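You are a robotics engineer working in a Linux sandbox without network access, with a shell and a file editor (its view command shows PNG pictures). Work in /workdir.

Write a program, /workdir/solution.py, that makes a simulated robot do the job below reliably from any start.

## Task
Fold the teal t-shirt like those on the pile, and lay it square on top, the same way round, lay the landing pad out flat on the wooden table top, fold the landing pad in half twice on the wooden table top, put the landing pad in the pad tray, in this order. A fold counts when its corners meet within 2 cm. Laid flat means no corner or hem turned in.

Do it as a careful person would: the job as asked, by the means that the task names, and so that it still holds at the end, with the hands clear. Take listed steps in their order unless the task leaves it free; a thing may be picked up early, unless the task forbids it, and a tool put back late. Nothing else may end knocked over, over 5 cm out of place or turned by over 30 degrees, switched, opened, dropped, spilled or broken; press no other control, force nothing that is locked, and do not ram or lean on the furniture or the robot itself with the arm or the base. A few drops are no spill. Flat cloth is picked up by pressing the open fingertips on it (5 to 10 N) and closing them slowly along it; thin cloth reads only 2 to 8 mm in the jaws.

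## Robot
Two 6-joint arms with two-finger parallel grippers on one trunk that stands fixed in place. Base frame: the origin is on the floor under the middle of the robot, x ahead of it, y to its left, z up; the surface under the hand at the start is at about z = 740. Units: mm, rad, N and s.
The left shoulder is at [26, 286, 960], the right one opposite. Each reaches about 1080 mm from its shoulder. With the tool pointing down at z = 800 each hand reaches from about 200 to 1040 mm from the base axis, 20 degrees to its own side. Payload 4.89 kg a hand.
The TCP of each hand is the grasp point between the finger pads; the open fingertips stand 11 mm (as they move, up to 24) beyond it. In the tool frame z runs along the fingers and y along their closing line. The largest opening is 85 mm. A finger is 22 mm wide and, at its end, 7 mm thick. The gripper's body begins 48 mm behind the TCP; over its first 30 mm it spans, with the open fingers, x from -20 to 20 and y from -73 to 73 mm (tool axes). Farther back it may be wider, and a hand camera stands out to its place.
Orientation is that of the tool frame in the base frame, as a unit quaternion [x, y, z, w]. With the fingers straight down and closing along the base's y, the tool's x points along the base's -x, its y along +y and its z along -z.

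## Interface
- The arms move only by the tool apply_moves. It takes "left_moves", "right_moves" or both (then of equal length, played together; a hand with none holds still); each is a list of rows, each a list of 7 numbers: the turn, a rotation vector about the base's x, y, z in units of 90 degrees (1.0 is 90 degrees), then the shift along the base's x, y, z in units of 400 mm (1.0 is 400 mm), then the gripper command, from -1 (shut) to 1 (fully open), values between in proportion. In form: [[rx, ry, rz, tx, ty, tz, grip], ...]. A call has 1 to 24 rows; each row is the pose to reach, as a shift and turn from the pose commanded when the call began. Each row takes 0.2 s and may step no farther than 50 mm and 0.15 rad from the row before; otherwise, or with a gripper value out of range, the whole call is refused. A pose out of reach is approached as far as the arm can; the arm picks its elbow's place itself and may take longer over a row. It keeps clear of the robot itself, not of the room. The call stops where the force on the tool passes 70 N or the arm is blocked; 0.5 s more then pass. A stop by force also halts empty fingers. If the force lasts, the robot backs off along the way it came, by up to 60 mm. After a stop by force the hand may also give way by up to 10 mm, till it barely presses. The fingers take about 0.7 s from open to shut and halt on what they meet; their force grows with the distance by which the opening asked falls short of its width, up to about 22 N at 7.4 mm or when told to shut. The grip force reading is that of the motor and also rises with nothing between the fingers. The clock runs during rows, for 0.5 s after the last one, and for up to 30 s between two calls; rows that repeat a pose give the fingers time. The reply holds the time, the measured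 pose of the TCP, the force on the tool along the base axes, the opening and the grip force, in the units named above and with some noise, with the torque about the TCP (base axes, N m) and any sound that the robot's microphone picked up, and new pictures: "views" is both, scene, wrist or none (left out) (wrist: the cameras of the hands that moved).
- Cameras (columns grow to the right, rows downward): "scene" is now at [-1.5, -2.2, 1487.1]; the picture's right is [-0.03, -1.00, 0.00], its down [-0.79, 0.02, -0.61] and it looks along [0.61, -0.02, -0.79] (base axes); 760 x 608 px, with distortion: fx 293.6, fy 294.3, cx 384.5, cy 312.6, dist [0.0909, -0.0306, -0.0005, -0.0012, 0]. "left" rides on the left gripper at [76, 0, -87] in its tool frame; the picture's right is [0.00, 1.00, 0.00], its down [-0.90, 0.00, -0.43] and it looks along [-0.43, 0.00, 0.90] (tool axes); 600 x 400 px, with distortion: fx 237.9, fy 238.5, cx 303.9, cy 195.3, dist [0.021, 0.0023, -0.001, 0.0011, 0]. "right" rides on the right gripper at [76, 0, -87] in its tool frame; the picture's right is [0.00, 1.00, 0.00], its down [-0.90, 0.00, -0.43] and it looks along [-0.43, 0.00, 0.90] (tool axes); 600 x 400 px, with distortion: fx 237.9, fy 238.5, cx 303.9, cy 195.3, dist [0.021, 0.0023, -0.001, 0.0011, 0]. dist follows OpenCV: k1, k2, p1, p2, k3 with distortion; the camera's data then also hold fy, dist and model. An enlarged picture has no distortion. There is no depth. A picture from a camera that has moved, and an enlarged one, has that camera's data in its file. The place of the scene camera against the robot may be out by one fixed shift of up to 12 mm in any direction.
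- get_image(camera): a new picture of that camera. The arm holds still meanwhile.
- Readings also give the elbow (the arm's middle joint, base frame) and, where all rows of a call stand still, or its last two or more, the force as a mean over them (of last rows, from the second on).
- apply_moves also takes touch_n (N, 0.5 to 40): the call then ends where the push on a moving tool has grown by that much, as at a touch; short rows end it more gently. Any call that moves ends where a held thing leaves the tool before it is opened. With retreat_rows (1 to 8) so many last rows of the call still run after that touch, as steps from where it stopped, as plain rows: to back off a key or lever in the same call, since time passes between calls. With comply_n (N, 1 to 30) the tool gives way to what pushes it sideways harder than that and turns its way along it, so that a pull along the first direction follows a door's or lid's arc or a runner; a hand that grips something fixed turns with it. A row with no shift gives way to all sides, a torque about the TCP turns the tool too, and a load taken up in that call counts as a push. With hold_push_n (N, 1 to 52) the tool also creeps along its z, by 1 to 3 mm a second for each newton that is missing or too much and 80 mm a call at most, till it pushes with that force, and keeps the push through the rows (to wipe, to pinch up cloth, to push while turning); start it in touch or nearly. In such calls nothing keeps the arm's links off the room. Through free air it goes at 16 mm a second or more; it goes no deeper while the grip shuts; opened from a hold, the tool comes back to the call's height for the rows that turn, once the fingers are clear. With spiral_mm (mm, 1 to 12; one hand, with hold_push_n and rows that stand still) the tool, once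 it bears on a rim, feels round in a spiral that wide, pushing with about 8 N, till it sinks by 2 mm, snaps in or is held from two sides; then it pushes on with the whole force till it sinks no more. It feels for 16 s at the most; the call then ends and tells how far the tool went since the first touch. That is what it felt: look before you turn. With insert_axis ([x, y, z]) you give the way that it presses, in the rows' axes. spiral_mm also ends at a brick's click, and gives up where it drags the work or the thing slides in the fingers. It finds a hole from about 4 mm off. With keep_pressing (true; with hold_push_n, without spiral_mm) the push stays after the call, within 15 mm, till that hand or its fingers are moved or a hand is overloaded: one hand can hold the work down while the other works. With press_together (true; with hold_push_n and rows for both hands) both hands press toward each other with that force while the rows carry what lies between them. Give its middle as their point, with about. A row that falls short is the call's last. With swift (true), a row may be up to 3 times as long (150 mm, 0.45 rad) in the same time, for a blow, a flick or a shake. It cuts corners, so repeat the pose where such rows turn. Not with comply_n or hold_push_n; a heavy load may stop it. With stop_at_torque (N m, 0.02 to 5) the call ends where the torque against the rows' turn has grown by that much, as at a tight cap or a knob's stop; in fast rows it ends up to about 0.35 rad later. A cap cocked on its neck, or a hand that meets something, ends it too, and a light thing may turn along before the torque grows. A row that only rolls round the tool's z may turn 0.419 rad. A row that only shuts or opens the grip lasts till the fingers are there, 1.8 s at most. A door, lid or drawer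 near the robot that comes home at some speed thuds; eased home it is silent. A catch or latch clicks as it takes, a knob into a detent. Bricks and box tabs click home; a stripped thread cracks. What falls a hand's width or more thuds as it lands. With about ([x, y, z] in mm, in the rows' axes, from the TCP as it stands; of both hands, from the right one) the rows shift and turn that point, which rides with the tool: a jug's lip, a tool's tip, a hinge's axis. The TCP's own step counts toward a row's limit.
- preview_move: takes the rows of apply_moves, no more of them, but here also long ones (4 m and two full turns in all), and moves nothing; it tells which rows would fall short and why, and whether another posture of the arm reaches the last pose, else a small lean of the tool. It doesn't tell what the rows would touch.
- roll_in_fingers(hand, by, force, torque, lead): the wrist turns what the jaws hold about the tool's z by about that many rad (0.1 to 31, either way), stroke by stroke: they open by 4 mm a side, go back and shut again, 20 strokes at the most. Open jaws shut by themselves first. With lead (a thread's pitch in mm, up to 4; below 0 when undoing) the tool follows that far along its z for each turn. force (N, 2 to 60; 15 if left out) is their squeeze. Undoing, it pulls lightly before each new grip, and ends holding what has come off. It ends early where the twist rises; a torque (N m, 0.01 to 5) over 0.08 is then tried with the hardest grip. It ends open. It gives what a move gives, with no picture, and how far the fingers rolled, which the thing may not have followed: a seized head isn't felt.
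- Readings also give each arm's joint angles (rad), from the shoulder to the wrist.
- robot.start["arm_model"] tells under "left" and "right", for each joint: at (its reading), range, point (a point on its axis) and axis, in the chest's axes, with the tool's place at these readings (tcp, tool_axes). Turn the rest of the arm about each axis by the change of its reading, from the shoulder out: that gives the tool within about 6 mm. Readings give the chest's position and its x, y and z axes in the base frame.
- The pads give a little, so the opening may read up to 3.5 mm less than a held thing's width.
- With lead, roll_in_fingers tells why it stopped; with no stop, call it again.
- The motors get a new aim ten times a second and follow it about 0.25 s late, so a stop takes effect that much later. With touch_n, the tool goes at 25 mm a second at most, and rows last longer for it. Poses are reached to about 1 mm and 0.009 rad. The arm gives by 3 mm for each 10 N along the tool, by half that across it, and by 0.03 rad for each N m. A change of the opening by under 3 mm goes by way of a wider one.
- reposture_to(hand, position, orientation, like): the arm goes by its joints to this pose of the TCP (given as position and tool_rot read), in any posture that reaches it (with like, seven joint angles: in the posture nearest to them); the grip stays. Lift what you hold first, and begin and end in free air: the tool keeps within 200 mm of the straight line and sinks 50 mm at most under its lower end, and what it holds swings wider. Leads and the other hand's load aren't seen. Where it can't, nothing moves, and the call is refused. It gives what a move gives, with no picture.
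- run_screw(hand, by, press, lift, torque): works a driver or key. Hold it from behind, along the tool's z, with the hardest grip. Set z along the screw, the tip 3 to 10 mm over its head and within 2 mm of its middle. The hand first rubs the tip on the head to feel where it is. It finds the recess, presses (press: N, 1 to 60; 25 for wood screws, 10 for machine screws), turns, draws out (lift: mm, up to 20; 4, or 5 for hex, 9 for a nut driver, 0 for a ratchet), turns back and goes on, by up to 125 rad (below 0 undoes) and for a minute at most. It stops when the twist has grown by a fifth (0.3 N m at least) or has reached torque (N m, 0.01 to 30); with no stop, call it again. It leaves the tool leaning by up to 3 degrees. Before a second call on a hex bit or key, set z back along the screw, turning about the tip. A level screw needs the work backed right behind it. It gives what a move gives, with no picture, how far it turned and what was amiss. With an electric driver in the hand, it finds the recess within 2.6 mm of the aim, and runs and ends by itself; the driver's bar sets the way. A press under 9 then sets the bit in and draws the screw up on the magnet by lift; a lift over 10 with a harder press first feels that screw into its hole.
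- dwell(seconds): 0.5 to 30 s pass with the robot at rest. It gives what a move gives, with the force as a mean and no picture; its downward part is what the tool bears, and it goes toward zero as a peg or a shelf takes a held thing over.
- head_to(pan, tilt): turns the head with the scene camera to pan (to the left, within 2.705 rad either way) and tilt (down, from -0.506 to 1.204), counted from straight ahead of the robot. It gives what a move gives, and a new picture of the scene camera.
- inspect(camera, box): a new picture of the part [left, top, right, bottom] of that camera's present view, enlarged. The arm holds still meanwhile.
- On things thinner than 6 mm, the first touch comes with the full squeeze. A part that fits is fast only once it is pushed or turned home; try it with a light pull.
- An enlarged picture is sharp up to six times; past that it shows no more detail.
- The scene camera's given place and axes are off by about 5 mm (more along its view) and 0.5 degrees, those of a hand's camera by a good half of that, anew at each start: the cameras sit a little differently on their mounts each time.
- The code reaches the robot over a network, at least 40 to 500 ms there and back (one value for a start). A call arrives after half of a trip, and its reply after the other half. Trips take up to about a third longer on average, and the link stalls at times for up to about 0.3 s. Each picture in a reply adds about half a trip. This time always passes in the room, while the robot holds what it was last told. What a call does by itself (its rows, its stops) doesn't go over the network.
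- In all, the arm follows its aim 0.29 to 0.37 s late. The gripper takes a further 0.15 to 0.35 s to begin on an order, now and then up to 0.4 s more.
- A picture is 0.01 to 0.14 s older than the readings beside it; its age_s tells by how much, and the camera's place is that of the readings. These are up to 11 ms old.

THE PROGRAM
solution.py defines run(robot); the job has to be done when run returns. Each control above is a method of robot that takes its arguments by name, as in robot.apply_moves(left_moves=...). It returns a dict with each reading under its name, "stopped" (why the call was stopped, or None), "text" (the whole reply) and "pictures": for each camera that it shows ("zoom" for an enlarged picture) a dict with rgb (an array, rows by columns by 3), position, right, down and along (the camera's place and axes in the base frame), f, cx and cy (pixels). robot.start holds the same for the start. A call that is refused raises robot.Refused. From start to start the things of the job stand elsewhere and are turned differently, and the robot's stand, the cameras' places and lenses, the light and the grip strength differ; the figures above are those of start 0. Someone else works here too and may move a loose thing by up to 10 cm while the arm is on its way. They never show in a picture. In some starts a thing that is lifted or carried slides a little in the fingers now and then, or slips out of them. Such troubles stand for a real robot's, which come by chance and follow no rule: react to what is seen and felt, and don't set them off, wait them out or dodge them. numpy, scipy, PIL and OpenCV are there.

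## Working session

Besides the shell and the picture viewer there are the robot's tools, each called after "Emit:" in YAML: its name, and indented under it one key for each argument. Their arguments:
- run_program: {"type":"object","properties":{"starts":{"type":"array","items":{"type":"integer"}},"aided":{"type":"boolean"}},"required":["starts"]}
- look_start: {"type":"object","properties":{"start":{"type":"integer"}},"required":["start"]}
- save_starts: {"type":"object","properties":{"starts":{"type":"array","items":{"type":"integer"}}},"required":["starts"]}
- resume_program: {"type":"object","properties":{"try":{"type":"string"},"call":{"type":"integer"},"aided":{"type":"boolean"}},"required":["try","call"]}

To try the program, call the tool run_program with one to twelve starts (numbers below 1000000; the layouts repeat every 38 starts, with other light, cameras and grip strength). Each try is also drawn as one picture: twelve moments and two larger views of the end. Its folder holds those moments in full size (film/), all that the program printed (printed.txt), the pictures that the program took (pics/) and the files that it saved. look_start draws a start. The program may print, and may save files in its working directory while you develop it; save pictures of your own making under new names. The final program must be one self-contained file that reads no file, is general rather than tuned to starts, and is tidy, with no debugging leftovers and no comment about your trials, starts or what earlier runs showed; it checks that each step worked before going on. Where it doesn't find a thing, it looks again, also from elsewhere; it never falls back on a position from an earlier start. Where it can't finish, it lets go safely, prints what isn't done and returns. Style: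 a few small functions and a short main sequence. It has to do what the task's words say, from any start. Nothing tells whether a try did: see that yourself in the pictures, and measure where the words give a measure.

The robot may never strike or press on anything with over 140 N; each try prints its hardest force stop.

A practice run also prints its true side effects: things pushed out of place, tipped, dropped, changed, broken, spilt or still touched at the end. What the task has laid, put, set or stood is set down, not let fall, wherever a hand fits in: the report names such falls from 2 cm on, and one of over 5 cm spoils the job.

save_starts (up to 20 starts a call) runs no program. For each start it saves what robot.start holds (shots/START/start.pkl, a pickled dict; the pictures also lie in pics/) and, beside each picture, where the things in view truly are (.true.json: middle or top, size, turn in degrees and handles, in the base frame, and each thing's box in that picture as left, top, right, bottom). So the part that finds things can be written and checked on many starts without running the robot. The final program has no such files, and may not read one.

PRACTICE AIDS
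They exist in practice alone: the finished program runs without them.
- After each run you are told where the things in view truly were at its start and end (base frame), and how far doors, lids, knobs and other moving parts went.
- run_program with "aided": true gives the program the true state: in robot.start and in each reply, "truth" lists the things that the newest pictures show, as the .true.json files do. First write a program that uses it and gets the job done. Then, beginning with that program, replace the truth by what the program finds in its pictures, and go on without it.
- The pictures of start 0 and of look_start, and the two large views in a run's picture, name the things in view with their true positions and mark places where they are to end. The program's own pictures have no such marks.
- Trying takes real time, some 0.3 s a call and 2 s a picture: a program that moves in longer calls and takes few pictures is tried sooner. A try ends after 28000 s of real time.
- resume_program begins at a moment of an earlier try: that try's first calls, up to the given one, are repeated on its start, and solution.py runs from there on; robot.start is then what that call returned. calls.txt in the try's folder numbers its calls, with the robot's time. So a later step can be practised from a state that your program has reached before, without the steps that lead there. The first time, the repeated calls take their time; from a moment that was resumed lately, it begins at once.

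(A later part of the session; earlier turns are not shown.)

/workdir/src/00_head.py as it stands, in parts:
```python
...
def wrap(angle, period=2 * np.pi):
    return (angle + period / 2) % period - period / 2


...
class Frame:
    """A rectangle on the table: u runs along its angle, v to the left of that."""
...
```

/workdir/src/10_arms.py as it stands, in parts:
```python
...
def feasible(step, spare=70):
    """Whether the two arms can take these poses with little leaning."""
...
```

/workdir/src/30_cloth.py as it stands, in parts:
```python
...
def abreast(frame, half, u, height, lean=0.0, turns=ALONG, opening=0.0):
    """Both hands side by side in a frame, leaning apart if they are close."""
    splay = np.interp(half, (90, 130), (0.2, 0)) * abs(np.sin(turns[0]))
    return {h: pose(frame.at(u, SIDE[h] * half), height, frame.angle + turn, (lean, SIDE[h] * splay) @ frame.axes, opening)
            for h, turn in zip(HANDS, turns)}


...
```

```bash
cd /workdir; cat dev/spy.py dev/once.py dev/padonly.py dev/v21.py; cat tools/build.sh tools/steps.sh
```

```text
import pickle, time, sys, os, re, traceback
T0 = time.time()
STD = ("time_s", "left_", "right_", "chest", "head", "left joints", "right joints", "stops so far")
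np.set_printoptions(suppress=True, precision=2, linewidth=200)
I = lambda v: str(np.round(v).astype(int).tolist()).replace(" ", "")
_m = re.search(r"start(\d+)", os.getcwd()); K = int(_m.group(1)) if _m else 0


class Spy:
    def __init__(s, robot):
        s.r = robot; s.start = robot.start; s.Refused = robot.Refused; s.truth = {}; s.n = 0; s.calls = 0; s.last = robot.start; s.zoom = None
        sys.stdout = open("log.txt", "w", buffering=1)
        s.note(robot.start)

    def note(s, r):
        t = r.get("truth") or []
        for o in t if isinstance(t, list) else t.get("things", []):
            if o["name"].startswith("folded") and o["centre"][2] < 760: continue
            s.truth.setdefault(o["name"], {}).update(o)
            old = s.truth.get("_" + o["name"])
            if "corners" in o and (old is None or np.abs(np.array(old) - o["own_corners"]).max() > 2):
                s.truth["_" + o["name"]] = o["own_corners"]
                print("    TRUE", o["name"][:4], str([o["own_corners"], o.get("neck"), o["top_z"], o["lies_open"]]).replace(".0,", ",").replace(".0]", "]").replace(" ", ""))

    def __getattr__(s, name):
        def call(**kw):
            r = getattr(s.r, name)(**kw)
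            s.calls += 1
            if name == "apply_moves":
                s.last = r
                for l in r["text"].split("\n"):
                    if not l.startswith(STD): print("   ! call", s.calls, l[:200])
                s.say("   hold" if "hold_push_n" in kw else "      ")
            s.zoom = r.get("pictures", {}).get("zoom", s.zoom)
            s.note(r)
            return r
        return call

    def say(s, tag=""):
        L = s.last
        print(tag, "#%d t=%.0f w=%.0f" % (s.calls, L["time_s"], time.time() - T0), *["%s %s F%s o%.1f g%.0f" % (h[0], I(L[h + "_position"]), I(L[h + "_wrist_force"]), L[h + "_opening"], L[h + "_grip_force"]) for h in HANDS])

    def keep(s, name):
        s.n += 1
        name = "%02d_%s" % (s.n, name)
        pickle.dump({**s.zoom, "truth": s.truth, "error": s.bench.eye.error}, open(name + ".pkl", "wb"))
        cv2.imwrite(name + ".png", s.zoom["rgb"][:, :, ::-1])


FITS = []
_fitted = Frame.fitted.__func__
def _fit(cls, outline, near):
    FITS.append(_fitted(cls, outline, near)); return FITS[-1]
Frame.fitted = classmethod(_fit)


def watched(step):
    def inner(bench, *a, **k):
        s = bench.arms.robot; s.bench = bench; name = step.__name__; verdict = "ok"
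        print("BEGIN", name, "#%d" % s.calls)
        try:
            return step(bench, *a, **k)
        except Exception as e:
            verdict = "FAIL " + str(e); raise
        finally:
            s.keep(name); f = FITS[-1] if FITS else Frame((0, 0), 0); t = ""
            shirt = name in SHIRT_STEPS
            o = s.truth.get("teal t-shirt" if shirt else "landing pad")
            if o and name != "survey":
                c3 = np.array(o["own_corners"]); c = f.local(c3[:, :2])
                if shirt: t = "corners %s neck %s" % (I(c), I(f.local(o["neck"][:2])))
                elif name == "lay_flat": t = "sides " + I(np.linalg.norm(c - np.roll(c, 1, 0), axis=1))
                elif name == "fold_once": t = "pairs %s %s max %.0f" % (I(c[0] - c[3]), I(c[1] - c[2]), np.sort(np.linalg.norm(c3[:, None] - c3, axis=2))[:, 1].max())
                else: t = "corners %s max %.0f" % (I(c - c.mean(0)), np.linalg.norm(c3[:, None] - c3, axis=2).max())
                t += " top %d open %.2f" % (o["top_z"] - 740, o["lies_open"])
            if o and name in ("survey", "stack"): t += " pile " + I(f.local(s.truth["folded teal t-shirt"]["centre"][:2]))
            print("STEP", name, "t=%.0f" % s.last["time_s"], I(f.centre), "%.2f" % f.angle, "size", I(f.size), t, verdict)
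    inner.__name__ = step.__name__
    return inner


SHIRT_STEPS = ("survey", "fold_sides", "fold_across", "stack")
for _n in SHIRT_STEPS + ("lay_flat", "fold_once", "fold_again", "put_in_tray"): globals()[_n] = watched(globals()[_n])
_run = run
def run(robot):
    _run(Spy(robot))

_attempt = attempt
def attempt(tries, step, bench, *known):
    return _attempt({"fold_pad": 1, "lay_flat": 3}.get(step.__name__, 2), step, bench, *known)
_require = require
def require(condition, otherwise):
    if not condition and any(w in str(otherwise) for w in ("do not meet", "not folded", "not square", "not inside")): return print("WAIVED", otherwise)
    _require(condition, otherwise)

def dump(bench):
    a = bench.arms
    o = bench.find("t-shirt", 3); c = o.mean(0); p = bench.seen["pile"].mean(0)
    a.go({"right": pose(c, 100, 0, opening=48)}, {"right": pose(c, 0, 0, opening=48)})
    now = a.at("right"); a.play([{"right": moved(now, opening=x)} for x in (48, 0, 0)], hold_push_n=7.5)
    a.go({"right": pose(c + (0, -100), 330)}, {"right": pose(p + (0, -200), 330)}, {"right": pose(p + (0, -200), 300, opening=60)}, pace=46)
    del bench.seen["t-shirt"]

def snap(bench, name, places, height=10):
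    bench.eye.look(places, height); bench.arms.robot.keep(name)

def run(robot):
    bench = Bench(Spy(robot))
    try:
        survey(bench); dump(bench); trial(bench)
    except Exception as e:
        print("Gave up", traceback.format_exc()[-600:] if not isinstance(e, Failed) else e)

STARTS = [76, 78, 79, 80, 83, 84, 85, 86, 88, 89, 92, 98]
VAR = STARTS.index(K) if K in STARTS else 0

def hand_snap(bench, name, hands=HANDS, box=(100, 30, 500, 330)):
    for h in hands:
        bench.eye.robot.inspect(camera=h, box=list(box)); bench.arms.robot.keep(name + "_" + h)

def true_corners(bench):
    return np.array(bench.arms.robot.truth["landing pad"]["own_corners"])

def best_yaw(hand, xy, yaw):
    pan = arm_shape(hand, pose(xy, 0))[1]
    return pan + wrap(yaw - pan, np.pi)

def corner_grip(outline, frame, d):
    u = frame.local(outline)[:, 0].max() - d
    return frame.at(u, frame.edges(outline, u).mean())

_lf = lay_flat
def lay_flat(bench):
    try: return _lf(bench)
    except Failed as e:
        if "flat" in str(e) and bench.arms.robot.truth["landing pad"]["lies_open"] > .975: return FITS[-1]
        raise

NUDGE = (0, 8, 14)[VAR % 3]
OPEN = (56, 64)[VAR // 3 % 2]
SLACK = (0, 7)[VAR // 6]
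SD, SO = [(10, 20), (10, 8), (16, 24), (16, 12)][VAR % 4]
WAY = [(-150, 210, 0), (-85, 160, 0), (-10, 85, 0.3), (75, 11, .6)]

def fold_once(bench, flat):
    a = bench.arms
    left, right = flat.edges(bench.seen["pad"], -3) - (17, -17)
    bench.take("pad", flat.at(-5, left), flat.at(1, right))
    laid = bench.lay("pad", [Frame((560, 30), -0.7, (PAD_SIDE / 2, PAD_SIDE))], [WAY[0]] * 3)
    half = between(*(a.at(h)[:2] for h in HANDS))[1]
    a.go(*[abreast(Frame(laid.at(0, k), laid.angle), half, *p) for p, k in zip(WAY[1:], (0, -12, -25))], pace=18)
    a.let_go(26)
    return Frame.fitted(bench.find("pad", 5), laid.angle)

def strip(bench, edge):
    view = bench.eye.look(camera="left"); bench.arms.robot.keep("strip")
    places = [edge.at(u, v) for u in range(-35, 36, 5) for v in np.arange(-50, 30, 0.5)]
    low, top = (80 * view.share(t, places, 2) - 50 for t in (["face", "back", "grey"], ["face", "grey"]))
    print("STEP strip low %.1f top %.1f" % (low, top))
    return low, top

def fold_again(bench, half):
    a = bench.arms; LEAN = 0.35; L = "left"
    tray = Frame.fitted(bench.find("tray", 25), QUARTER / 2)
    wishes = [Frame(side.at(-260, 260), side.angle, (PAD_SIDE / 2, PAD_SIDE / 2)) for side in map(tray.turned, (-1, 0, 1))]
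    f = half.lengthwise()
    left, right = f.edges(bench.seen["pad"], 0)
    edge = Frame(f.at(2, left), f.angle)
    def heel(v, z): return pose(edge.at(0, v - 11 * np.cos(LEAN)), z + 11 * np.sin(LEAN), f.angle - QUARTER, LEAN * f.axes[1], OPEN)
    a.go({L: heel(0, 130)}, {L: heel(-20, 60)})
    low, top = strip(bench, edge)
    if NUDGE:
        a.go({L: heel(top - 12, -3)}, pace=25)
        p = a.at(L)
        a.play([{L: moved(p, np.r_[-k * NUDGE * f.axes[1], 0])} for k in (0, 0, .3, .6, 1, 1)], hold_push_n=4)
        a.go({L: moved(a.at(L), 20 * UP)}, {L: heel(-20, 60)}, pace=20)
        low, top = strip(bench, edge)
        c = half.local(true_corners(bench)[:, :2]); print("STEP strip pairs", I(c[0] - c[3]), I(c[1] - c[2]))
    gl = heel(min(low - 2, top + 6), 2)
    line, w = between(gl[:2], f.at(0, right + 6))
    def both(fr, w, *p):
        s = abreast(fr, w, *p); s[L][4:6] += (LEAN - .2) * fr.axes[1]; return s
    g = abreast(line, w, 0, 4, opening=56); g[L] = gl
    bench.pinch("pad", g)
    for w in np.arange(w, w + SLACK + 1, 3):
        a.go(*[both(line, w, 0, 60)] * 3)
        if a.tension() > 1.5: break
    hand_snap(bench, "ridge", [L])
    steps = lambda fr: [both(fr, w, *p) for p in WAY]
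    laid = bench.room("pad", wishes, steps)
    s = steps(laid)
    a.go(both(line, w, 0, 215), s[0], s[0], s[0], pace=25)
    a.go(*s[1:], pace=17)
    a.let_go(26)
    return Frame.fitted(bench.find("pad", 10), laid.angle)

def squeeze(bench, pack, floor=0, wide=80):
    a = bench.arms; L = "left"
    d = Frame(true_corners(bench)[:, :2].mean(0), pack.angle + 1.5 * QUARTER)
    p = d.at(-SD); yaw = best_yaw(L, p, d.angle)
    if abs(wrap(d.angle + np.pi - arm_shape(L, pose(p, 0))[1])) < 2.6: yaw = wrap(d.angle + np.pi)
    a.go({L: pose(p, 120, yaw, opening=wide)}, {L: pose(p, 60, yaw, opening=wide)}); hand_snap(bench, "over", [L], (0, 0, 600, 400))
    a.go({L: pose(p, floor - 13 * (wide / 85) ** 2.3 + 3, yaw, opening=wide)}, pace=25)
    now = a.at(L)
    a.play([{L: moved(now, 13 * ((wide / 85) ** 2.3 - (o / 85) ** 2.3) * UP, o)} for o in np.interp(range(-2, 10), (0, 7), (wide, SO))], hold_push_n=3)
    hand_snap(bench, "shut", [L])
    a.go({L: moved(a.at(L), 12 * UP, 40)}, {L: moved(a.at(L), 50 * UP, 40)}, pace=8)
    bench.find("pad", 10); FITS.append(pack)

def put_in_tray(bench, pack):
    a = bench.arms; L = "left"
    pad = bench.seen["pad"]
    tray = Frame.fitted(bench.find("tray", 25), pack.angle)
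    print("tray error", I(tray.centre - a.robot.truth["pad tray"]["top"][:2]))
    d = Frame(pack.centre, pack.angle - QUARTER / 2)
    p = corner_grip(pad, d, 20) + 10 * d.axes[0]; yaw = best_yaw(L, p, d.angle + QUARTER)
    bench.pinch("pad", {L: pose(p, 8, yaw, opening=52)}, -24 * d.axes[0])
    p = a.at(L)[:2]
    goal = Frame(tray.centre, tray.angle - QUARTER / 2); y2 = yaw + goal.angle - d.angle
    a.go({L: pose(p, 50, yaw)}, {L: pose(goal.at(-190), 75, y2)}, {L: pose(goal.at(40), 75, y2)}, {L: pose(goal.at(105), 45, y2)}, {L: pose(goal.at(126), 16, y2)}, pace=18)
    a.let_go(30)
    bench.find("pad", 14); FITS.append(tray)
    return tray

def trial(bench):
    print("VAR nudge", NUDGE, "open", OPEN, "slack", SLACK, "squeeze", SD, SO)
    bench.eye.confirm = lambda *a: None
    pack = watched(fold_again)(bench, watched(fold_once)(bench, attempt(3, lay_flat, bench)))
    watched(squeeze)(bench, pack)
    tray = watched(put_in_tray)(bench, pack)
    watched(squeeze)(bench, tray, 4, 66)
#!/bin/sh
cd /workdir && cat src/*.py "$@" > solution.py && python3 -m py_compile solution.py && wc -l solution.py
#!/bin/sh
# steps.sh RUN [pattern]
cd /workdir; for d in runs/$1_*; do echo "== ${d#*start} L$(( ${d#*start} % 38 ))"; grep -E "^(STEP (${2:-.})|WAIVED|VAR|Gave|   !)" $d/log.txt | sed -E 's/^STEP //; s/t=[0-9]+ \[[-0-9,]*\] //; s/ ok$//; s/; the commanded.*//' | cut -c1-170; done
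```

```bash
cd /workdir; cat dev/v20.py; tools/steps.sh 021 'fold|put|squ'; cat tools/lib.py tools/hang.py tools/mont.py; ls runs | tail -14; ls runs/021_start76; nproc; df -h . | tail -1
```

```text
MODE = "FFCS"[VAR % 4]
DRIFT = [(0, 0, 0, 0), (50, 50, 25, 0), (-40, 0, 35, 0)][VAR // 4]
SGN = {"F": 1, "C": -1, "S": 3}[MODE]

def fold_once(bench, flat):
    a = bench.arms
    left, right = flat.edges(bench.seen["pad"], -3) - (17, -17)
    bench.take("pad", flat.at(-5, left), flat.at(1, right))
    laid = bench.lay("pad", [Frame((560, 30), -0.7, (PAD_SIDE / 2, PAD_SIDE))], DOUBLED[:2] + [(-75, 152, .1)])
    half = between(*(a.at(h)[:2] for h in HANDS))[1]
    a.go(abreast(Frame(laid.at(0, -45), laid.angle), half, *DOUBLED[2]), pace=22)
    a.let_go(26)
    return Frame.fitted(bench.find("pad", 5), laid.angle)


def fold_again(bench, half):
    a = bench.arms; LEAN, INSET = 0.5, 5
    tray = Frame.fitted(bench.find("tray", TRAY_RIM / 2), QUARTER / 2)
    wishes = [Frame(side.centre - 340 * unit(side.angle + SGN * QUARTER / 2), side.angle, (PAD_SIDE / 2, PAD_SIDE / 2)) for side in map(tray.turned, (-1, 0, 1))]
    f = half.lengthwise()
    left, right = f.edges(bench.seen["pad"], 0) - (INSET + 11 * np.cos(LEAN), -6)
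    line, w = between(f.at(0, left), f.at(0, right))
    g = abreast(line, w, 0, 4, opening=56); g["left"][2] = 2 + 11 * np.sin(LEAN); g["left"][4:6] = LEAN * line.axes[1]
    bench.pinch("pad", g)
    for w in np.arange(w, w + 13, 3):
        a.go(*[abreast(line, w, 0, 60)] * 3)
        if a.tension() > 1.5: break
    way = [(-150, 210, 0), (-85, 160, 0), (-10, 85, 0.3), (75, 11, .6)]
    steps = lambda fr: [abreast(Frame(fr.at(0, k), fr.angle), w, *p) for p, k in zip(way, DRIFT)]
    laid = bench.room("pad", wishes, steps)
    s = steps(laid)
    a.go(abreast(line, w, 0, 215), s[0], s[0], s[0], pace=25)
    a.go(*s[1:], pace=17)
    a.let_go(26)
    return Frame.fitted(bench.find("pad", 10), laid.angle)

def squeeze(bench, pack, floor=0):
    a = bench.arms; L = "left"
    d = Frame(true_corners(bench)[:, :2].mean(0), pack.angle + 1.5 * QUARTER)
    p = d.at(-10); yaw = best_yaw(L, p, d.angle)
    a.go({L: pose(p, 120, yaw, opening=82)}, {L: pose(p, floor - 8, yaw, opening=82)}, pace=30)
    now = a.at(L)
    a.play([{L: moved(now, 13 * ((82 / 85) ** 2.3 - (o / 85) ** 2.3) * UP, o)} for o in (82, 82, 82, 72, 62, 52, 44, 36, 36, 36)], hold_push_n=3)
    print("STEP shut", I(pack.local(true_corners(bench)[:, :2]) - pack.local(d.centre)))
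    hand_snap(bench, "shut", [L])
    a.go({L: moved(a.at(L), 50 * UP, 50)}, pace=15)
    bench.find("pad", 10); FITS.append(pack)

def put_in_tray(bench, pack):
    a = bench.arms; L = "left"
    pad = bench.seen["pad"]
    outline = bench.find("tray", TRAY_RIM / 2)
    tray = Frame.fitted(outline, pack.angle)
    d = Frame(pack.centre, pack.angle + SGN * QUARTER / 2)
    tip = pad[np.argmax(d.local(pad)[:, 0])]
    if MODE == "F":
        v = pack.local(tip)[1] - 16; u = pack.turned(-1).edges(pad, -v)[0]; v = pack.edges(pad, u - 25)[0] - 18
        p = pack.at(u - 4, v); yaw = best_yaw(L, p, pack.angle + QUARTER)
        bench.pinch("pad", {L: pose(p, 8, yaw, opening=46)}, -21 * pack.axes[0])
    elif MODE == "C":
        p = corner_grip(pad, d, 20) + 10 * d.axes[0]; yaw = best_yaw(L, p, d.angle + QUARTER)
        bench.pinch("pad", {L: pose(p, 8, yaw, opening=52)}, -24 * d.axes[0])
    else:
        p = true_corners(bench)[:, :2].mean(0) - 24 * d.axes[0]; yaw = best_yaw(L, p, d.angle)
        bench.pinch("pad", {L: pose(p, 2, yaw, opening=85)})
    p = a.at(L)[:2]
    goal = Frame(tray.centre, tray.angle + SGN * QUARTER / 2); y2 = yaw + goal.angle - d.angle
    a.go({L: pose(p, 50, yaw)}, pace=18); hand_snap(bench, "held", [L])
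    c = pack.local(true_corners(bench)[:, :2]); print("STEP held", I(c - c.mean(0)))
    a.go({L: pose(goal.at(-190), 75, y2)}, {L: pose(goal.at(0), 75, y2)}, pace=18)
    snap(bench, "carry", Frame(goal.at(-100), 0, (350, 350)).rim(), 30)
    a.go({L: pose(goal.at(20), 75, y2)}, {L: pose(goal.at(80), 45, y2)}, {L: pose(goal.at(104), 14, y2)}, pace=18)
    a.let_go(40)
    bench.find("pad", 14); FITS.append(tray)
    return tray

def trial(bench):
    print("VAR", MODE, DRIFT)
    bench.eye.confirm = lambda *a: None
    pack = watched(fold_again)(bench, watched(fold_once)(bench, attempt(3, lay_flat, bench)))
    if VAR % 4: watched(squeeze)(bench, pack)
    tray = watched(put_in_tray)(bench, pack)
    if VAR % 4 != 3: watched(squeeze)(bench, tray, 4)
== 76 L0
VAR nudge 0 open 56 slack 0 squeeze 10 20
fold_once -0.74 size [194,383] pairs [-15,7] [-7,7] max 16 top 20 open 0.54
fold_again 1.56 size [190,224] corners [[8,17],[2,4],[-6,-13],[-3,-7]] max 33 top 37 open 0.27
squeeze 1.56 size [190,224] corners [[2,10],[0,4],[-2,-10],[-1,-4]] max 21 top 36 open 0.26
put_in_tray 1.73 size [263,289] corners [[7,12],[1,4],[-5,-10],[-3,-6]] max 26 top 40 open 0.26
squeeze 1.73 size [263,289] corners [[5,11],[6,8],[-6,-11],[-5,-8]] max 26 top 41 open 0.26
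== 78 L2
VAR nudge 8 open 56 slack 0 squeeze 10 8
fold_once -0.73 size [197,387] pairs [-11,11] [-6,4] max 15 top 18 open 0.54
fold_again 0.16 size [190,194] corners [[2,12],[0,-2],[-1,-8],[0,-3]] max 20 top 28 open 0.26
squeeze 0.16 size [190,194] corners [[5,10],[-6,-2],[-3,-5],[4,-2]] max 18 top 28 open 0.25
put_in_tray 0.31 size [281,264] corners [[2,21],[1,-9],[1,-15],[-4,2]] max 37 top 28 open 0.28
squeeze 0.31 size [281,264] corners [[0,21],[1,-8],[2,-15],[-3,2]] max 36 top 31 open 0.28
== 79 L3
VAR nudge 14 open 56 slack 0 squeeze 16 24
fold_once -0.73 size [197,387] pairs [-20,5] [-4,4] max 21 top 36 open 0.53
fold_again 1.59 size [191,197] corners [[8,11],[1,-2],[-8,-9],[0,-1]] max 26 top 30 open 0.27
squeeze 1.59 size [191,197] corners [[4,4],[0,-1],[-6,-4],[1,0]] max 13 top 31 open 0.25
put_in_tray 1.59 size [267,283] corners [[10,22],[-1,-12],[-8,-15],[-1,6]] max 42 top 30 open 0.28
squeeze 1.59 size [267,283] corners [[3,14],[1,-8],[-3,-11],[-1,5]] max 26 top 31 open 0.27
== 80 L4
VAR nudge 0 open 64 slack 0 squeeze 16 12
   ! call 32 stopped in row 7 (left hand): the force on the tool passed its limit at 70 N (the readings are from after the stop)
fold_once -0.73 size [197,385] pairs [-15,8] [-9,4] max 17 top 20 open 0.53
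fold_again 0.42 size [208,189] corners [[9,16],[5,7],[-9,-16],[-5,-7]] max 36 top 37 open 0.28
squeeze 0.42 size [208,189] corners [[4,4],[1,6],[-4,-6],[0,-4]] max 16 top 34 open 0.26
put_in_tray 0.45 size [285,267] corners [[5,18],[5,2],[-2,-15],[-8,-4]] max 34 top 40 open 0.28
squeeze 0.45 size [285,267] corners [[1,15],[4,0],[-1,-12],[-5,-3]] max 27 top 43 open 0.27
== 83 L7
VAR nudge 8 open 64 slack 0 squeeze 10 20
fold_once -0.73 size [197,385] pairs [-9,10] [-6,0] max 14 top 19 open 0.53
fold_again 1.78 size [242,249] corners [[15,77],[18,41],[-49,-30],[16,-88]] max 165 top 41 open 0.32
squeeze 1.78 size [242,249] corners [[-2,55],[-1,35],[-26,-8],[29,-82]] max 140 top 39 open 0.30
put_in_tray 1.68 size [266,283] corners [[52,65],[36,39],[-30,-30],[-57,-74]] max 177 top 39 open 0.32
squeeze 1.68 size [266,283] corners [[36,61],[26,26],[-16,-23],[-45,-64]] max 149 top 46 open 0.32
== 84 L8
VAR nudge 14 open 64 slack 0 squeeze 10 8
fold_once -0.73 size [198,387] pairs [-11,11] [-8,0] max 16 top 19 open 0.54
fold_again 1.26 size [200,210] corners [[10,14],[3,5],[-6,-12],[-7,-7]] max 30 top 35 open 0.28
squeeze 1.26 size [200,210] corners [[9,6],[2,7],[-5,-7],[-6,-5]] max 19 top 35 open 0.27
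put_in_tray 1.25 size [276,277] corners [[7,29],[4,-7],[-2,-22],[-9,0]] max 52 top 27 open 0.29
squeeze 1.25 size [276,277] corners [[-4,22],[4,-2],[0,-20],[0,0]] max 45 top 30 open 0.28
== 85 L9
VAR nudge 0 open 56 slack 7 squeeze 16 24
fold_once -0.73 size [196,388] pairs [-14,9] [-5,6] max 17 top 19 open 0.54
fold_again 1.48 size [195,222] corners [[15,21],[-2,0],[-6,-11],[-7,-11]] max 39 top 29 open 0.28
squeeze 1.48 size [195,222] corners [[7,12],[-1,0],[-1,-6],[-5,-7]] max 22 top 27 open 0.27
put_in_tray 1.46 size [270,288] corners [[12,29],[0,-9],[-4,-15],[-8,-5]] max 47 top 29 open 0.29
squeeze 1.46 size [270,288] corners [[6,22],[1,-7],[-1,-11],[-6,-4]] max 34 top 30 open 0.29
== 86 L10
VAR nudge 8 open 56 slack 7 squeeze 16 12
fold_once -0.72 size [196,388] pairs [-14,11] [-7,3] max 18 top 19 open 0.53
fold_again 1.54 size [204,211] corners [[17,14],[-9,1],[-24,-7],[16,-7]] max 46 top 32 open 0.27
squeeze 1.54 size [204,211] corners [[1,-2],[-3,4],[-10,9],[12,-11]] max 30 top 48 open 0.25
put_in_tray 1.56 size [268,283] corners [[33,30],[-11,-8],[-24,-17],[3,-5]] max 74 top 37 open 0.30
squeeze 1.56 size [268,283] corners [[30,26],[-10,-7],[-22,-13],[1,-6]] max 64 top 35 open 0.30
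== 88 L12
VAR nudge 14 open 56 slack 7 squeeze 10 20
fold_once -0.73 size [196,387] pairs [-12,11] [-5,6] max 16 top 18 open 0.54
fold_again 1.51 size [197,200] corners [[7,13],[1,-1],[-3,-6],[-4,-6]] max 22 top 32 open 0.27
squeeze 1.51 size [197,200] corners [[3,8],[0,-1],[0,-4],[-2,-2]] max 13 top 33 open 0.26
put_in_tray 1.50 size [272,288] corners [[4,21],[2,-7],[-1,-14],[-5,0]] max 35 top 35 open 0.27
squeeze 1.50 size [272,288] corners [[-1,16],[2,-5],[3,-11],[-4,0]] max 27 top 36 open 0.27
== 89 L13
VAR nudge 0 open 64 slack 7 squeeze 10 8
fold_once -0.72 size [197,387] pairs [-8,12] [-7,5] max 14 top 18 open 0.53
fold_again 1.39 size [230,253] corners [[22,86],[10,49],[-43,-69],[11,-66]] max 168 top 45 open 0.31
squeeze 1.39 size [230,253] corners [[7,78],[2,44],[-32,-63],[23,-59]] max 146 top 45 open 0.30
put_in_tray 1.31 size [271,283] corners [[58,68],[39,42],[-41,-41],[-56,-69]] max 181 top 40 open 0.33
squeeze 1.31 size [271,283] corners [[59,62],[20,24],[-32,-31],[-47,-55]] max 162 top 40 open 0.32
== 92 L16
VAR nudge 8 open 64 slack 7 squeeze 16 24
fold_once -0.71 size [196,388] pairs [-22,5] [-4,8] max 22 top 37 open 0.53
fold_again 0.24 size [290,265] corners [[149,117],[-149,-105],[-152,-114],[152,102]] max 379 top 20 open 0.50 FAIL a pinch missed the pad
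Gave up a pinch missed the pad
== 98 L22
VAR nudge 14 open 64 slack 7 squeeze 16 12
fold_once -0.72 size [198,389] pairs [-18,7] [-6,4] max 19 top 20 open 0.54
fold_again 0.41 size [213,198] corners [[14,19],[7,7],[-9,-13],[-12,-12]] max 41 top 33 open 0.28
squeeze 0.41 size [213,198] corners [[6,8],[6,1],[-6,-5],[-6,-4]] max 20 top 34 open 0.27
put_in_tray 0.59 size [293,268] corners [[-3,31],[13,-12],[1,-28],[-11,9]] max 59 top 40 open 0.28
squeeze 0.59 size [293,268] corners [[-2,33],[7,-17],[1,-28],[-5,12]] max 61 top 40 open 0.28
import glob,pickle,json,sys,time
for _f in sorted(glob.glob('/workdir/src/*.py')): exec(open(_f).read())
np.set_printoptions(suppress=True,precision=1,linewidth=200)
def loadcam(png):
    c=json.load(open(png[:-4]+'.json')); c={k:(np.array(v) if isinstance(v,list) else v) for k,v in c.items()}
    c['rgb']=cv2.imread(png)[:,:,::-1]; return c

def loadview(pkl):
    z=pickle.load(open(pkl,'rb')); hand=z['position'][2]<1400
    return View(corrected(z,z['error']*(not hand))), z['truth']
import sys,re,glob,json,numpy as np
run,step=sys.argv[1:3]
for d in sorted(glob.glob(f'/workdir/runs/{run}_*')):
    if len(sys.argv)>3 and d.split('start')[1] not in sys.argv[3:]: continue
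    t=open(d+'/log.txt').read()
    if 'BEGIN '+step not in t: continue
    print('==',d[-7:]); on=False
    for l in t.split('\n'):
        if l.startswith('BEGIN'): on=step in l
        m=re.search(r' l (\[.*?\]) F.*? o(\S+) .* r (\[.*?\]) F.*? o(\S+)',l)
        if m: L,R=np.array(json.loads(m[1])),np.array(json.loads(m[3])); o=m[2],m[4]
        if on and 'TRUE land' in l:
            c=np.array(eval(l.split('land ')[1])[0]); v=(L-R)[:2]; v=v/np.linalg.norm(v); u=np.array([v[1],-v[0]])
            tip=L-(0,0,24); q=c-tip; q=np.c_[q[:,:2]@u,q[:,:2]@v,q[:,2]]
            print('h%3d'%(tip[2]-740),' '.join('(%4d,%4d|%3d)'%(a[0],a[1],np.linalg.norm(a)) for a in q),*o)
import sys,cv2,numpy as np
out=sys.argv[1]; cols=int(sys.argv[2]); w=int(sys.argv[3]); fs=sys.argv[4:]
ims=[]
for f in fs:
    if "*" in f: continue
    im=cv2.imread(f); s=w/im.shape[1]; im=cv2.resize(im,(w,int(im.shape[0]*s)),interpolation=cv2.INTER_AREA if s<1 else cv2.INTER_CUBIC)
    cv2.putText(im,'/'.join(f.split('/')[-2:])[:-4],(4,14),0,.45,(0,255,255),1); ims.append(im)
rows=[]
for k in range(0,len(ims),cols):
    r=ims[k:k+cols]; H=max(i.shape[0] for i in r)
    r=[np.pad(i,((0,H-i.shape[0]),(0,0),(0,0))) for i in r]+[np.zeros((H,w,3),np.uint8)]*(cols-len(r))
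    rows.append(np.hstack(r))
cv2.imwrite(out,np.vstack(rows))
020_start92
020_start98
021_start76
021_start78
021_start79
021_start80
021_start83
021_start84
021_start85
021_start86
021_start88
021_start89
021_start92
021_start98
01_survey.pkl
01_survey.png
02_lay_flat.pkl
02_lay_flat.png
03_fold_once.pkl
03_fold_once.png
04_strip.pkl
04_strip.png
05_ridge_left.pkl
05_ridge_left.png
06_fold_again.pkl
06_fold_again.png
07_over_left.pkl
07_over_left.png
08_shut_left.pkl
08_shut_left.png
09_squeeze.pkl
09_squeeze.png
10_put_in_tray.pkl
10_put_in_tray.png
11_over_left.pkl
11_over_left.png
12_shut_left.pkl
12_shut_left.png
13_squeeze.pkl
13_squeeze.png
calls.txt
film
film.png
log.txt
pics
printed.txt
solution.py
2
/dev/vda        252G  6.8G   75G   9% /
```

```bash
cd /workdir; tools/steps.sh 020 'fold|put|squ|held' | grep -A8 -E '== (80|86|98)' | cut -c1-140; ls runs/020_start{80,86,98}/*.png; python3 - <<'E'
import json,glob,numpy as np
for k in range(38):
    fs=glob.glob(f'/workdir/shots/{k}/**/*scene*.true.json',recursive=True)
    if not fs: print(k,'none'); continue
    t=json.load(open(fs[0])); t=t if isinstance(t,list) else t.get('things')
    d={o['name']:o for o in t}
    tr=d.get('pad tray'); tb=[o for n,o in d.items() if 'table' in n]
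    print(k, np.round(tr.get('top',tr.get('centre'))[:2]).astype(int), tr.get('turn_deg',tr.get('turn')), np.round((tb[0].get('top') or tb[0].get('centre'))[:2]).astype(int) if tb else '', end=' | ')
E
```

```text
== 80 L4
VAR S (0, 0, 0, 0)
fold_once -0.71 size [197,386] pairs [-22,4] [-3,16] max 23 top 37 open 0.52
fold_again -1.09 size [191,194] corners [[7,12],[-4,-3],[1,-4],[-3,-5]] max 19 top 23 open 0.28
squeeze -1.09 size [191,194] corners [[6,10],[-4,-2],[1,-4],[-3,-4]] max 16 top 22 open 0.28
held [[-1,7],[-2,0],[1,-2],[2,-4]]
put_in_tray -1.12 size [269,287] corners [[3,7],[-2,-2],[-1,-1],[0,-3]] max 10 top 42 open 0.20
== 83 L7
VAR F (50, 50, 25, 0)
--
== 86 L10
VAR S (50, 50, 25, 0)
fold_once -0.72 size [195,387] pairs [-14,8] [-5,6] max 16 top 19 open 0.54
fold_again 1.56 size [270,287] corners [[118,-86],[-107,91],[-118,93],[107,-99]] max 296 top 79 open 0.42 FAIL there is no room for the pad
Gave up there is no room for the pad
== 88 L12
VAR F (-40, 0, 35, 0)
fold_once -0.72 size [197,388] pairs [-11,11] [-5,6] max 16 top 18 open 0.54
fold_again -0.07 size [200,201] corners [[10,19],[-6,-8],[-1,-3],[-4,-8]] max 32 top 22 open 0.28
--
== 98 L22
VAR S (-40, 0, 35, 0)
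fold_once -0.72 size [199,390] pairs [-25,6] [-6,4] max 26 top 31 open 0.53
fold_again -0.85 size [240,244] corners [[27,92],[12,59],[-57,-45],[18,-106]] max 198 top 41 open 0.33
squeeze -0.85 size [240,244] corners [[18,89],[5,56],[-52,-42],[28,-103]] max 193 top 38 open 0.33
held [[-23,55],[1,46],[-17,-4],[38,-96]]
put_in_tray -0.98 size [271,297] corners [[-48,-12],[12,63],[-32,29],[68,-80]] max 155 top 63 open 0.20
runs/020_start80/01_survey.png
runs/020_start80/02_lay_flat.png
runs/020_start80/03_lay_flat.png
runs/020_start80/04_fold_once.png
runs/020_start80/05_fold_again.png
runs/020_start80/06_shut_left.png
runs/020_start80/07_squeeze.png
runs/020_start80/08_held_left.png
runs/020_start80/09_carry.png
runs/020_start80/10_put_in_tray.png
runs/020_start80/film.png
runs/020_start86/01_survey.png
runs/020_start86/02_lay_flat.png
runs/020_start86/03_fold_once.png
runs/020_start86/04_fold_again.png
runs/020_start86/film.png
runs/020_start98/01_survey.png
runs/020_start98/02_lay_flat.png
runs/020_start98/03_fold_once.png
runs/020_start98/04_fold_again.png
runs/020_start98/05_shut_left.png
runs/020_start98/06_squeeze.png
runs/020_start98/07_held_left.png
runs/020_start98/08_carry.png
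runs/020_start98/09_put_in_tray.png
runs/020_start98/film.png
0 [910 336] None [ 705 -300] | 1 [665 365] None [ 555 -250] | 2 [803 288] None [ 605 -150] | 3 [868 253] None [ 705 -150] | 4 [895 173] None [ 705 -300] | 5 [736 277] None [ 655 -250] | 6 [810 490] None [ 655 -100] | 7 [787 396] None [ 655 -200] | 8 [732 375] None [ 605 -250] | 9 [830 377] None [ 655 -200] | 10 [856 327] None [ 705 -100] | 11 [853 333] None [ 705 -250] | 12 [894 444] None [ 755 -200] | 13 [918 357] None [ 755 -150] | 14 [738 490] None [ 655 -100] | 15 [763 272] None [ 605 -200] | 16 [870 402] None [ 705 -200] | 17 [859 388] None [ 705 -250] | 18 [842 227] None [ 655 -200] | 19 [800 388] None [ 655 -200] | 20 [948 284] None [ 755 -150] | 21 [746 440] None [ 605 -150] | 22 [905 350] None [ 755 -250] | 23 [708 386] None [ 605 -250] | 24 [886 439] None [ 655 -200] | 25 [780 345] None [ 655 -150] | 26 [966 351] None [ 755 -150] | 27 [645 509] None [ 655 -150] | 28 [810 267] None [ 705 -200] | 29 [712 305] None [ 605 -200] | 30 [841 175] None [ 655 -300] | 31 [832 359] None [ 655 -200] | 32 [838 427] None [ 755 -150] | 33 [916 462] None [ 705 -100] | 34 [806 406] None [ 705 -150] | 35 [827 379] None [ 705 -150] | 36 [877 304] None [ 755 -250] | 37 [934 226] None [ 755 -300] | 
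```

```bash
cd /workdir; python3 tools/mont.py /tmp/m.png 3 520 runs/020_start80/0[5-9]*.png runs/020_start80/10_*.png;  python3 - <<'E'
import json,glob
t=json.load(open(glob.glob('/workdir/shots/0/**/*scene*.true.json',recursive=True)[0]))
for o in (t if isinstance(t,list) else t['things']): print(json.dumps(o)[:900])
E
```

```text
{"name": "teal t-shirt", "centre": [606.0, -300.0, 742.0], "corners": [[375.0, -133.0, 742.0], [375.0, -467.0, 742.0], [721.0, -552.0, 743.0], [721.0, -48.0, 743.0]], "top_z": 748.0, "own_corners": [[375.0, -133.0, 742.0], [375.0, -467.0, 742.0], [721.0, -552.0, 743.0], [721.0, -48.0, 743.0]], "lies_open": 1.0, "neck": [809.0, -300.0, 742.0], "box": [395, 260, 552, 373]}
{"name": "landing pad", "centre": [520.0, 118.0, 741.0], "corners": [[302.0, 285.0, 731.0], [355.0, -93.0, 741.0], [729.0, -45.0, 744.0], [675.0, 334.0, 741.0]], "top_z": 748.0, "own_corners": [[302.0, 285.0, 731.0], [355.0, -93.0, 741.0], [729.0, -45.0, 744.0], [675.0, 334.0, 741.0]], "lies_open": 1.0, "box": [277, 281, 418, 404]}
{"name": "wooden table top", "top": [705.0, -300.0, 740.0], "size": [1580.0, 730.0], "yaw": -90.0}
{"name": "pad tray", "top": [910.0, 336.0, 744.0], "size": [257.0, 257.0], "yaw": -171.0}
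{"name": "folded teal t-shirt", "centre": [545.0, -705.0, 771.0], "size": [189.0, 229.0, 21.0], "yaw": -89.0, "tilt": 0, "foot_top_z": [761.0, 782.0], "box": [573, 285, 663, 346]}
{"name": "folded teal t-shirt", "centre": [555.0, -701.0, 750.0], "size": [189.0, 229.0, 21.0], "yaw": -91.0, "tilt": 0, "foot_top_z": [738.0, 762.0], "box": [568, 290, 647, 348]}
```

View /tmp/m.png

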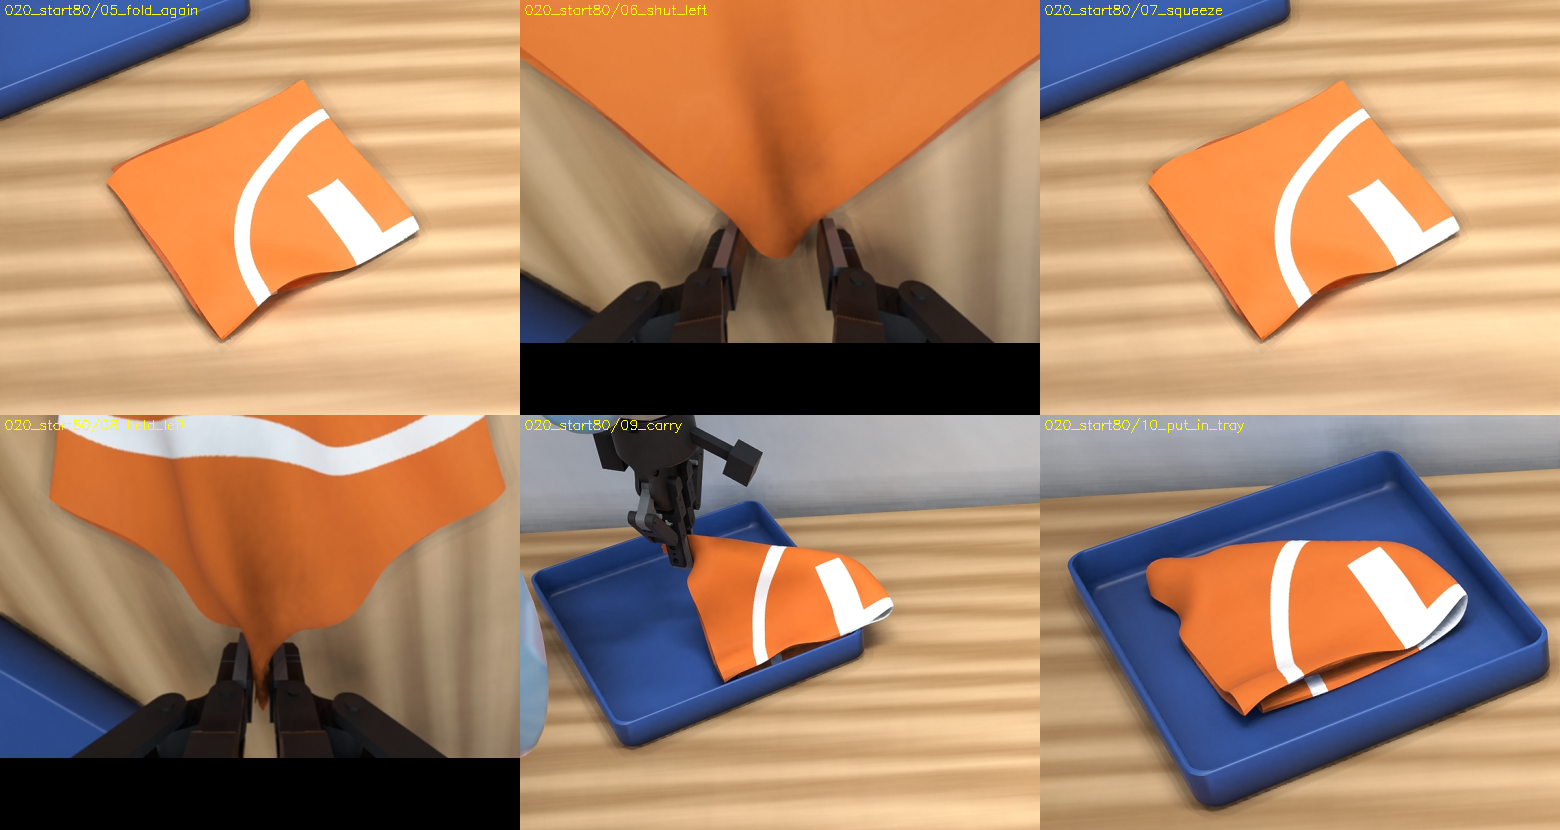

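```bash
cd /workdir; cat > /tmp/f.py <<'E'
exec(open('/workdir/tools/lib.py').read())
WAY = [(-150, 210, 0), (-85, 160, 0), (-10, 85, 0.3), (75, 11, .6)]
def both(fr, w, *p):
    s = abreast(fr, w, *p); s['left'][4:6] += (.35 - .2) * fr.axes[1]; return s
angs=(-1.7,-1.4,-1.1,-.8,-.4,0,.4,.8,1.2,1.6)
print('     '+' '.join('%-11.1f'%a for a in angs))
for x in range(900,349,-50):
    print(x,' '.join(''.join('#' if all(feasible(both(Frame((x,y),a),88,*p)) for p in WAY) else '.' for y in range(300,-451,-75)) for a in angs))
y=[]
for k in range(38):
    t=json.load(open(glob.glob(f'/workdir/shots/{k}/**/*scene*.true.json',recursive=True)[0])); t=t if isinstance(t,list) else t.get('things')
    y.append(int(wrap([o for o in t if o['name']=='pad tray'][0]['yaw'],90)))
print(y)
E
python3 /tmp/f.py
```

```text
     -1.7        -1.4        -1.1        -0.8        -0.4        0.0         0.4         0.8         1.2         1.6        
900 ........... ........... ........... ........... ........... ........... ........... ........... ........... ...........
850 ........... ........... ........... ........... ........... ........... ........... ........... ........... ...........
800 ........... ........... ........... ........... ........... ........... ........... ........... ........... ...........
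750 ........... ........... ........... ........... ........... ....#...... ........#.. ........##. .......#... ...........
700 ........... ........... ##......... ##......... ####....... ..#####.... .....#####. ......##### ......##... ...........
650 ........... ........... .##........ ####....... ######..... .#######... ....####### .....###### .....###... ...........
600 ........... ...#....... .###....... #####...... #######.... #########.. ..######### ....######. ....####... ....#......
550 ........... ...##...... .####...... ######..... ########... ##########. ..######### ...#######. ...####.... ...##......
500 .....#..... ...###..... .#####..... #######.... #########.. ########### .#########. ..#######.. ...####.... ....#......
450 ........... ...##...... .######.... .#######... .########.. #########.. ########... .#######... ...####.... ....#......
400 ........... ...#....... ..#####.... ..######... ..########. #########.. ########... ...####.... .....#..... ...........
350 ........... ...#....... ...##...... ...###..... ..#######.. ..######... .######.... ....##..... .....#..... ...........
[9, 1, 17, 1, 26, -6, 25, 6, -18, -6, -1, -20, -5, -16, -5, 39, 13, 5, -10, -17, 18, -15, 34, 8, -1, -37, -6, 3, -20, -9, 31, -43, 2, 16, 4, 5, -7, 5]
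```

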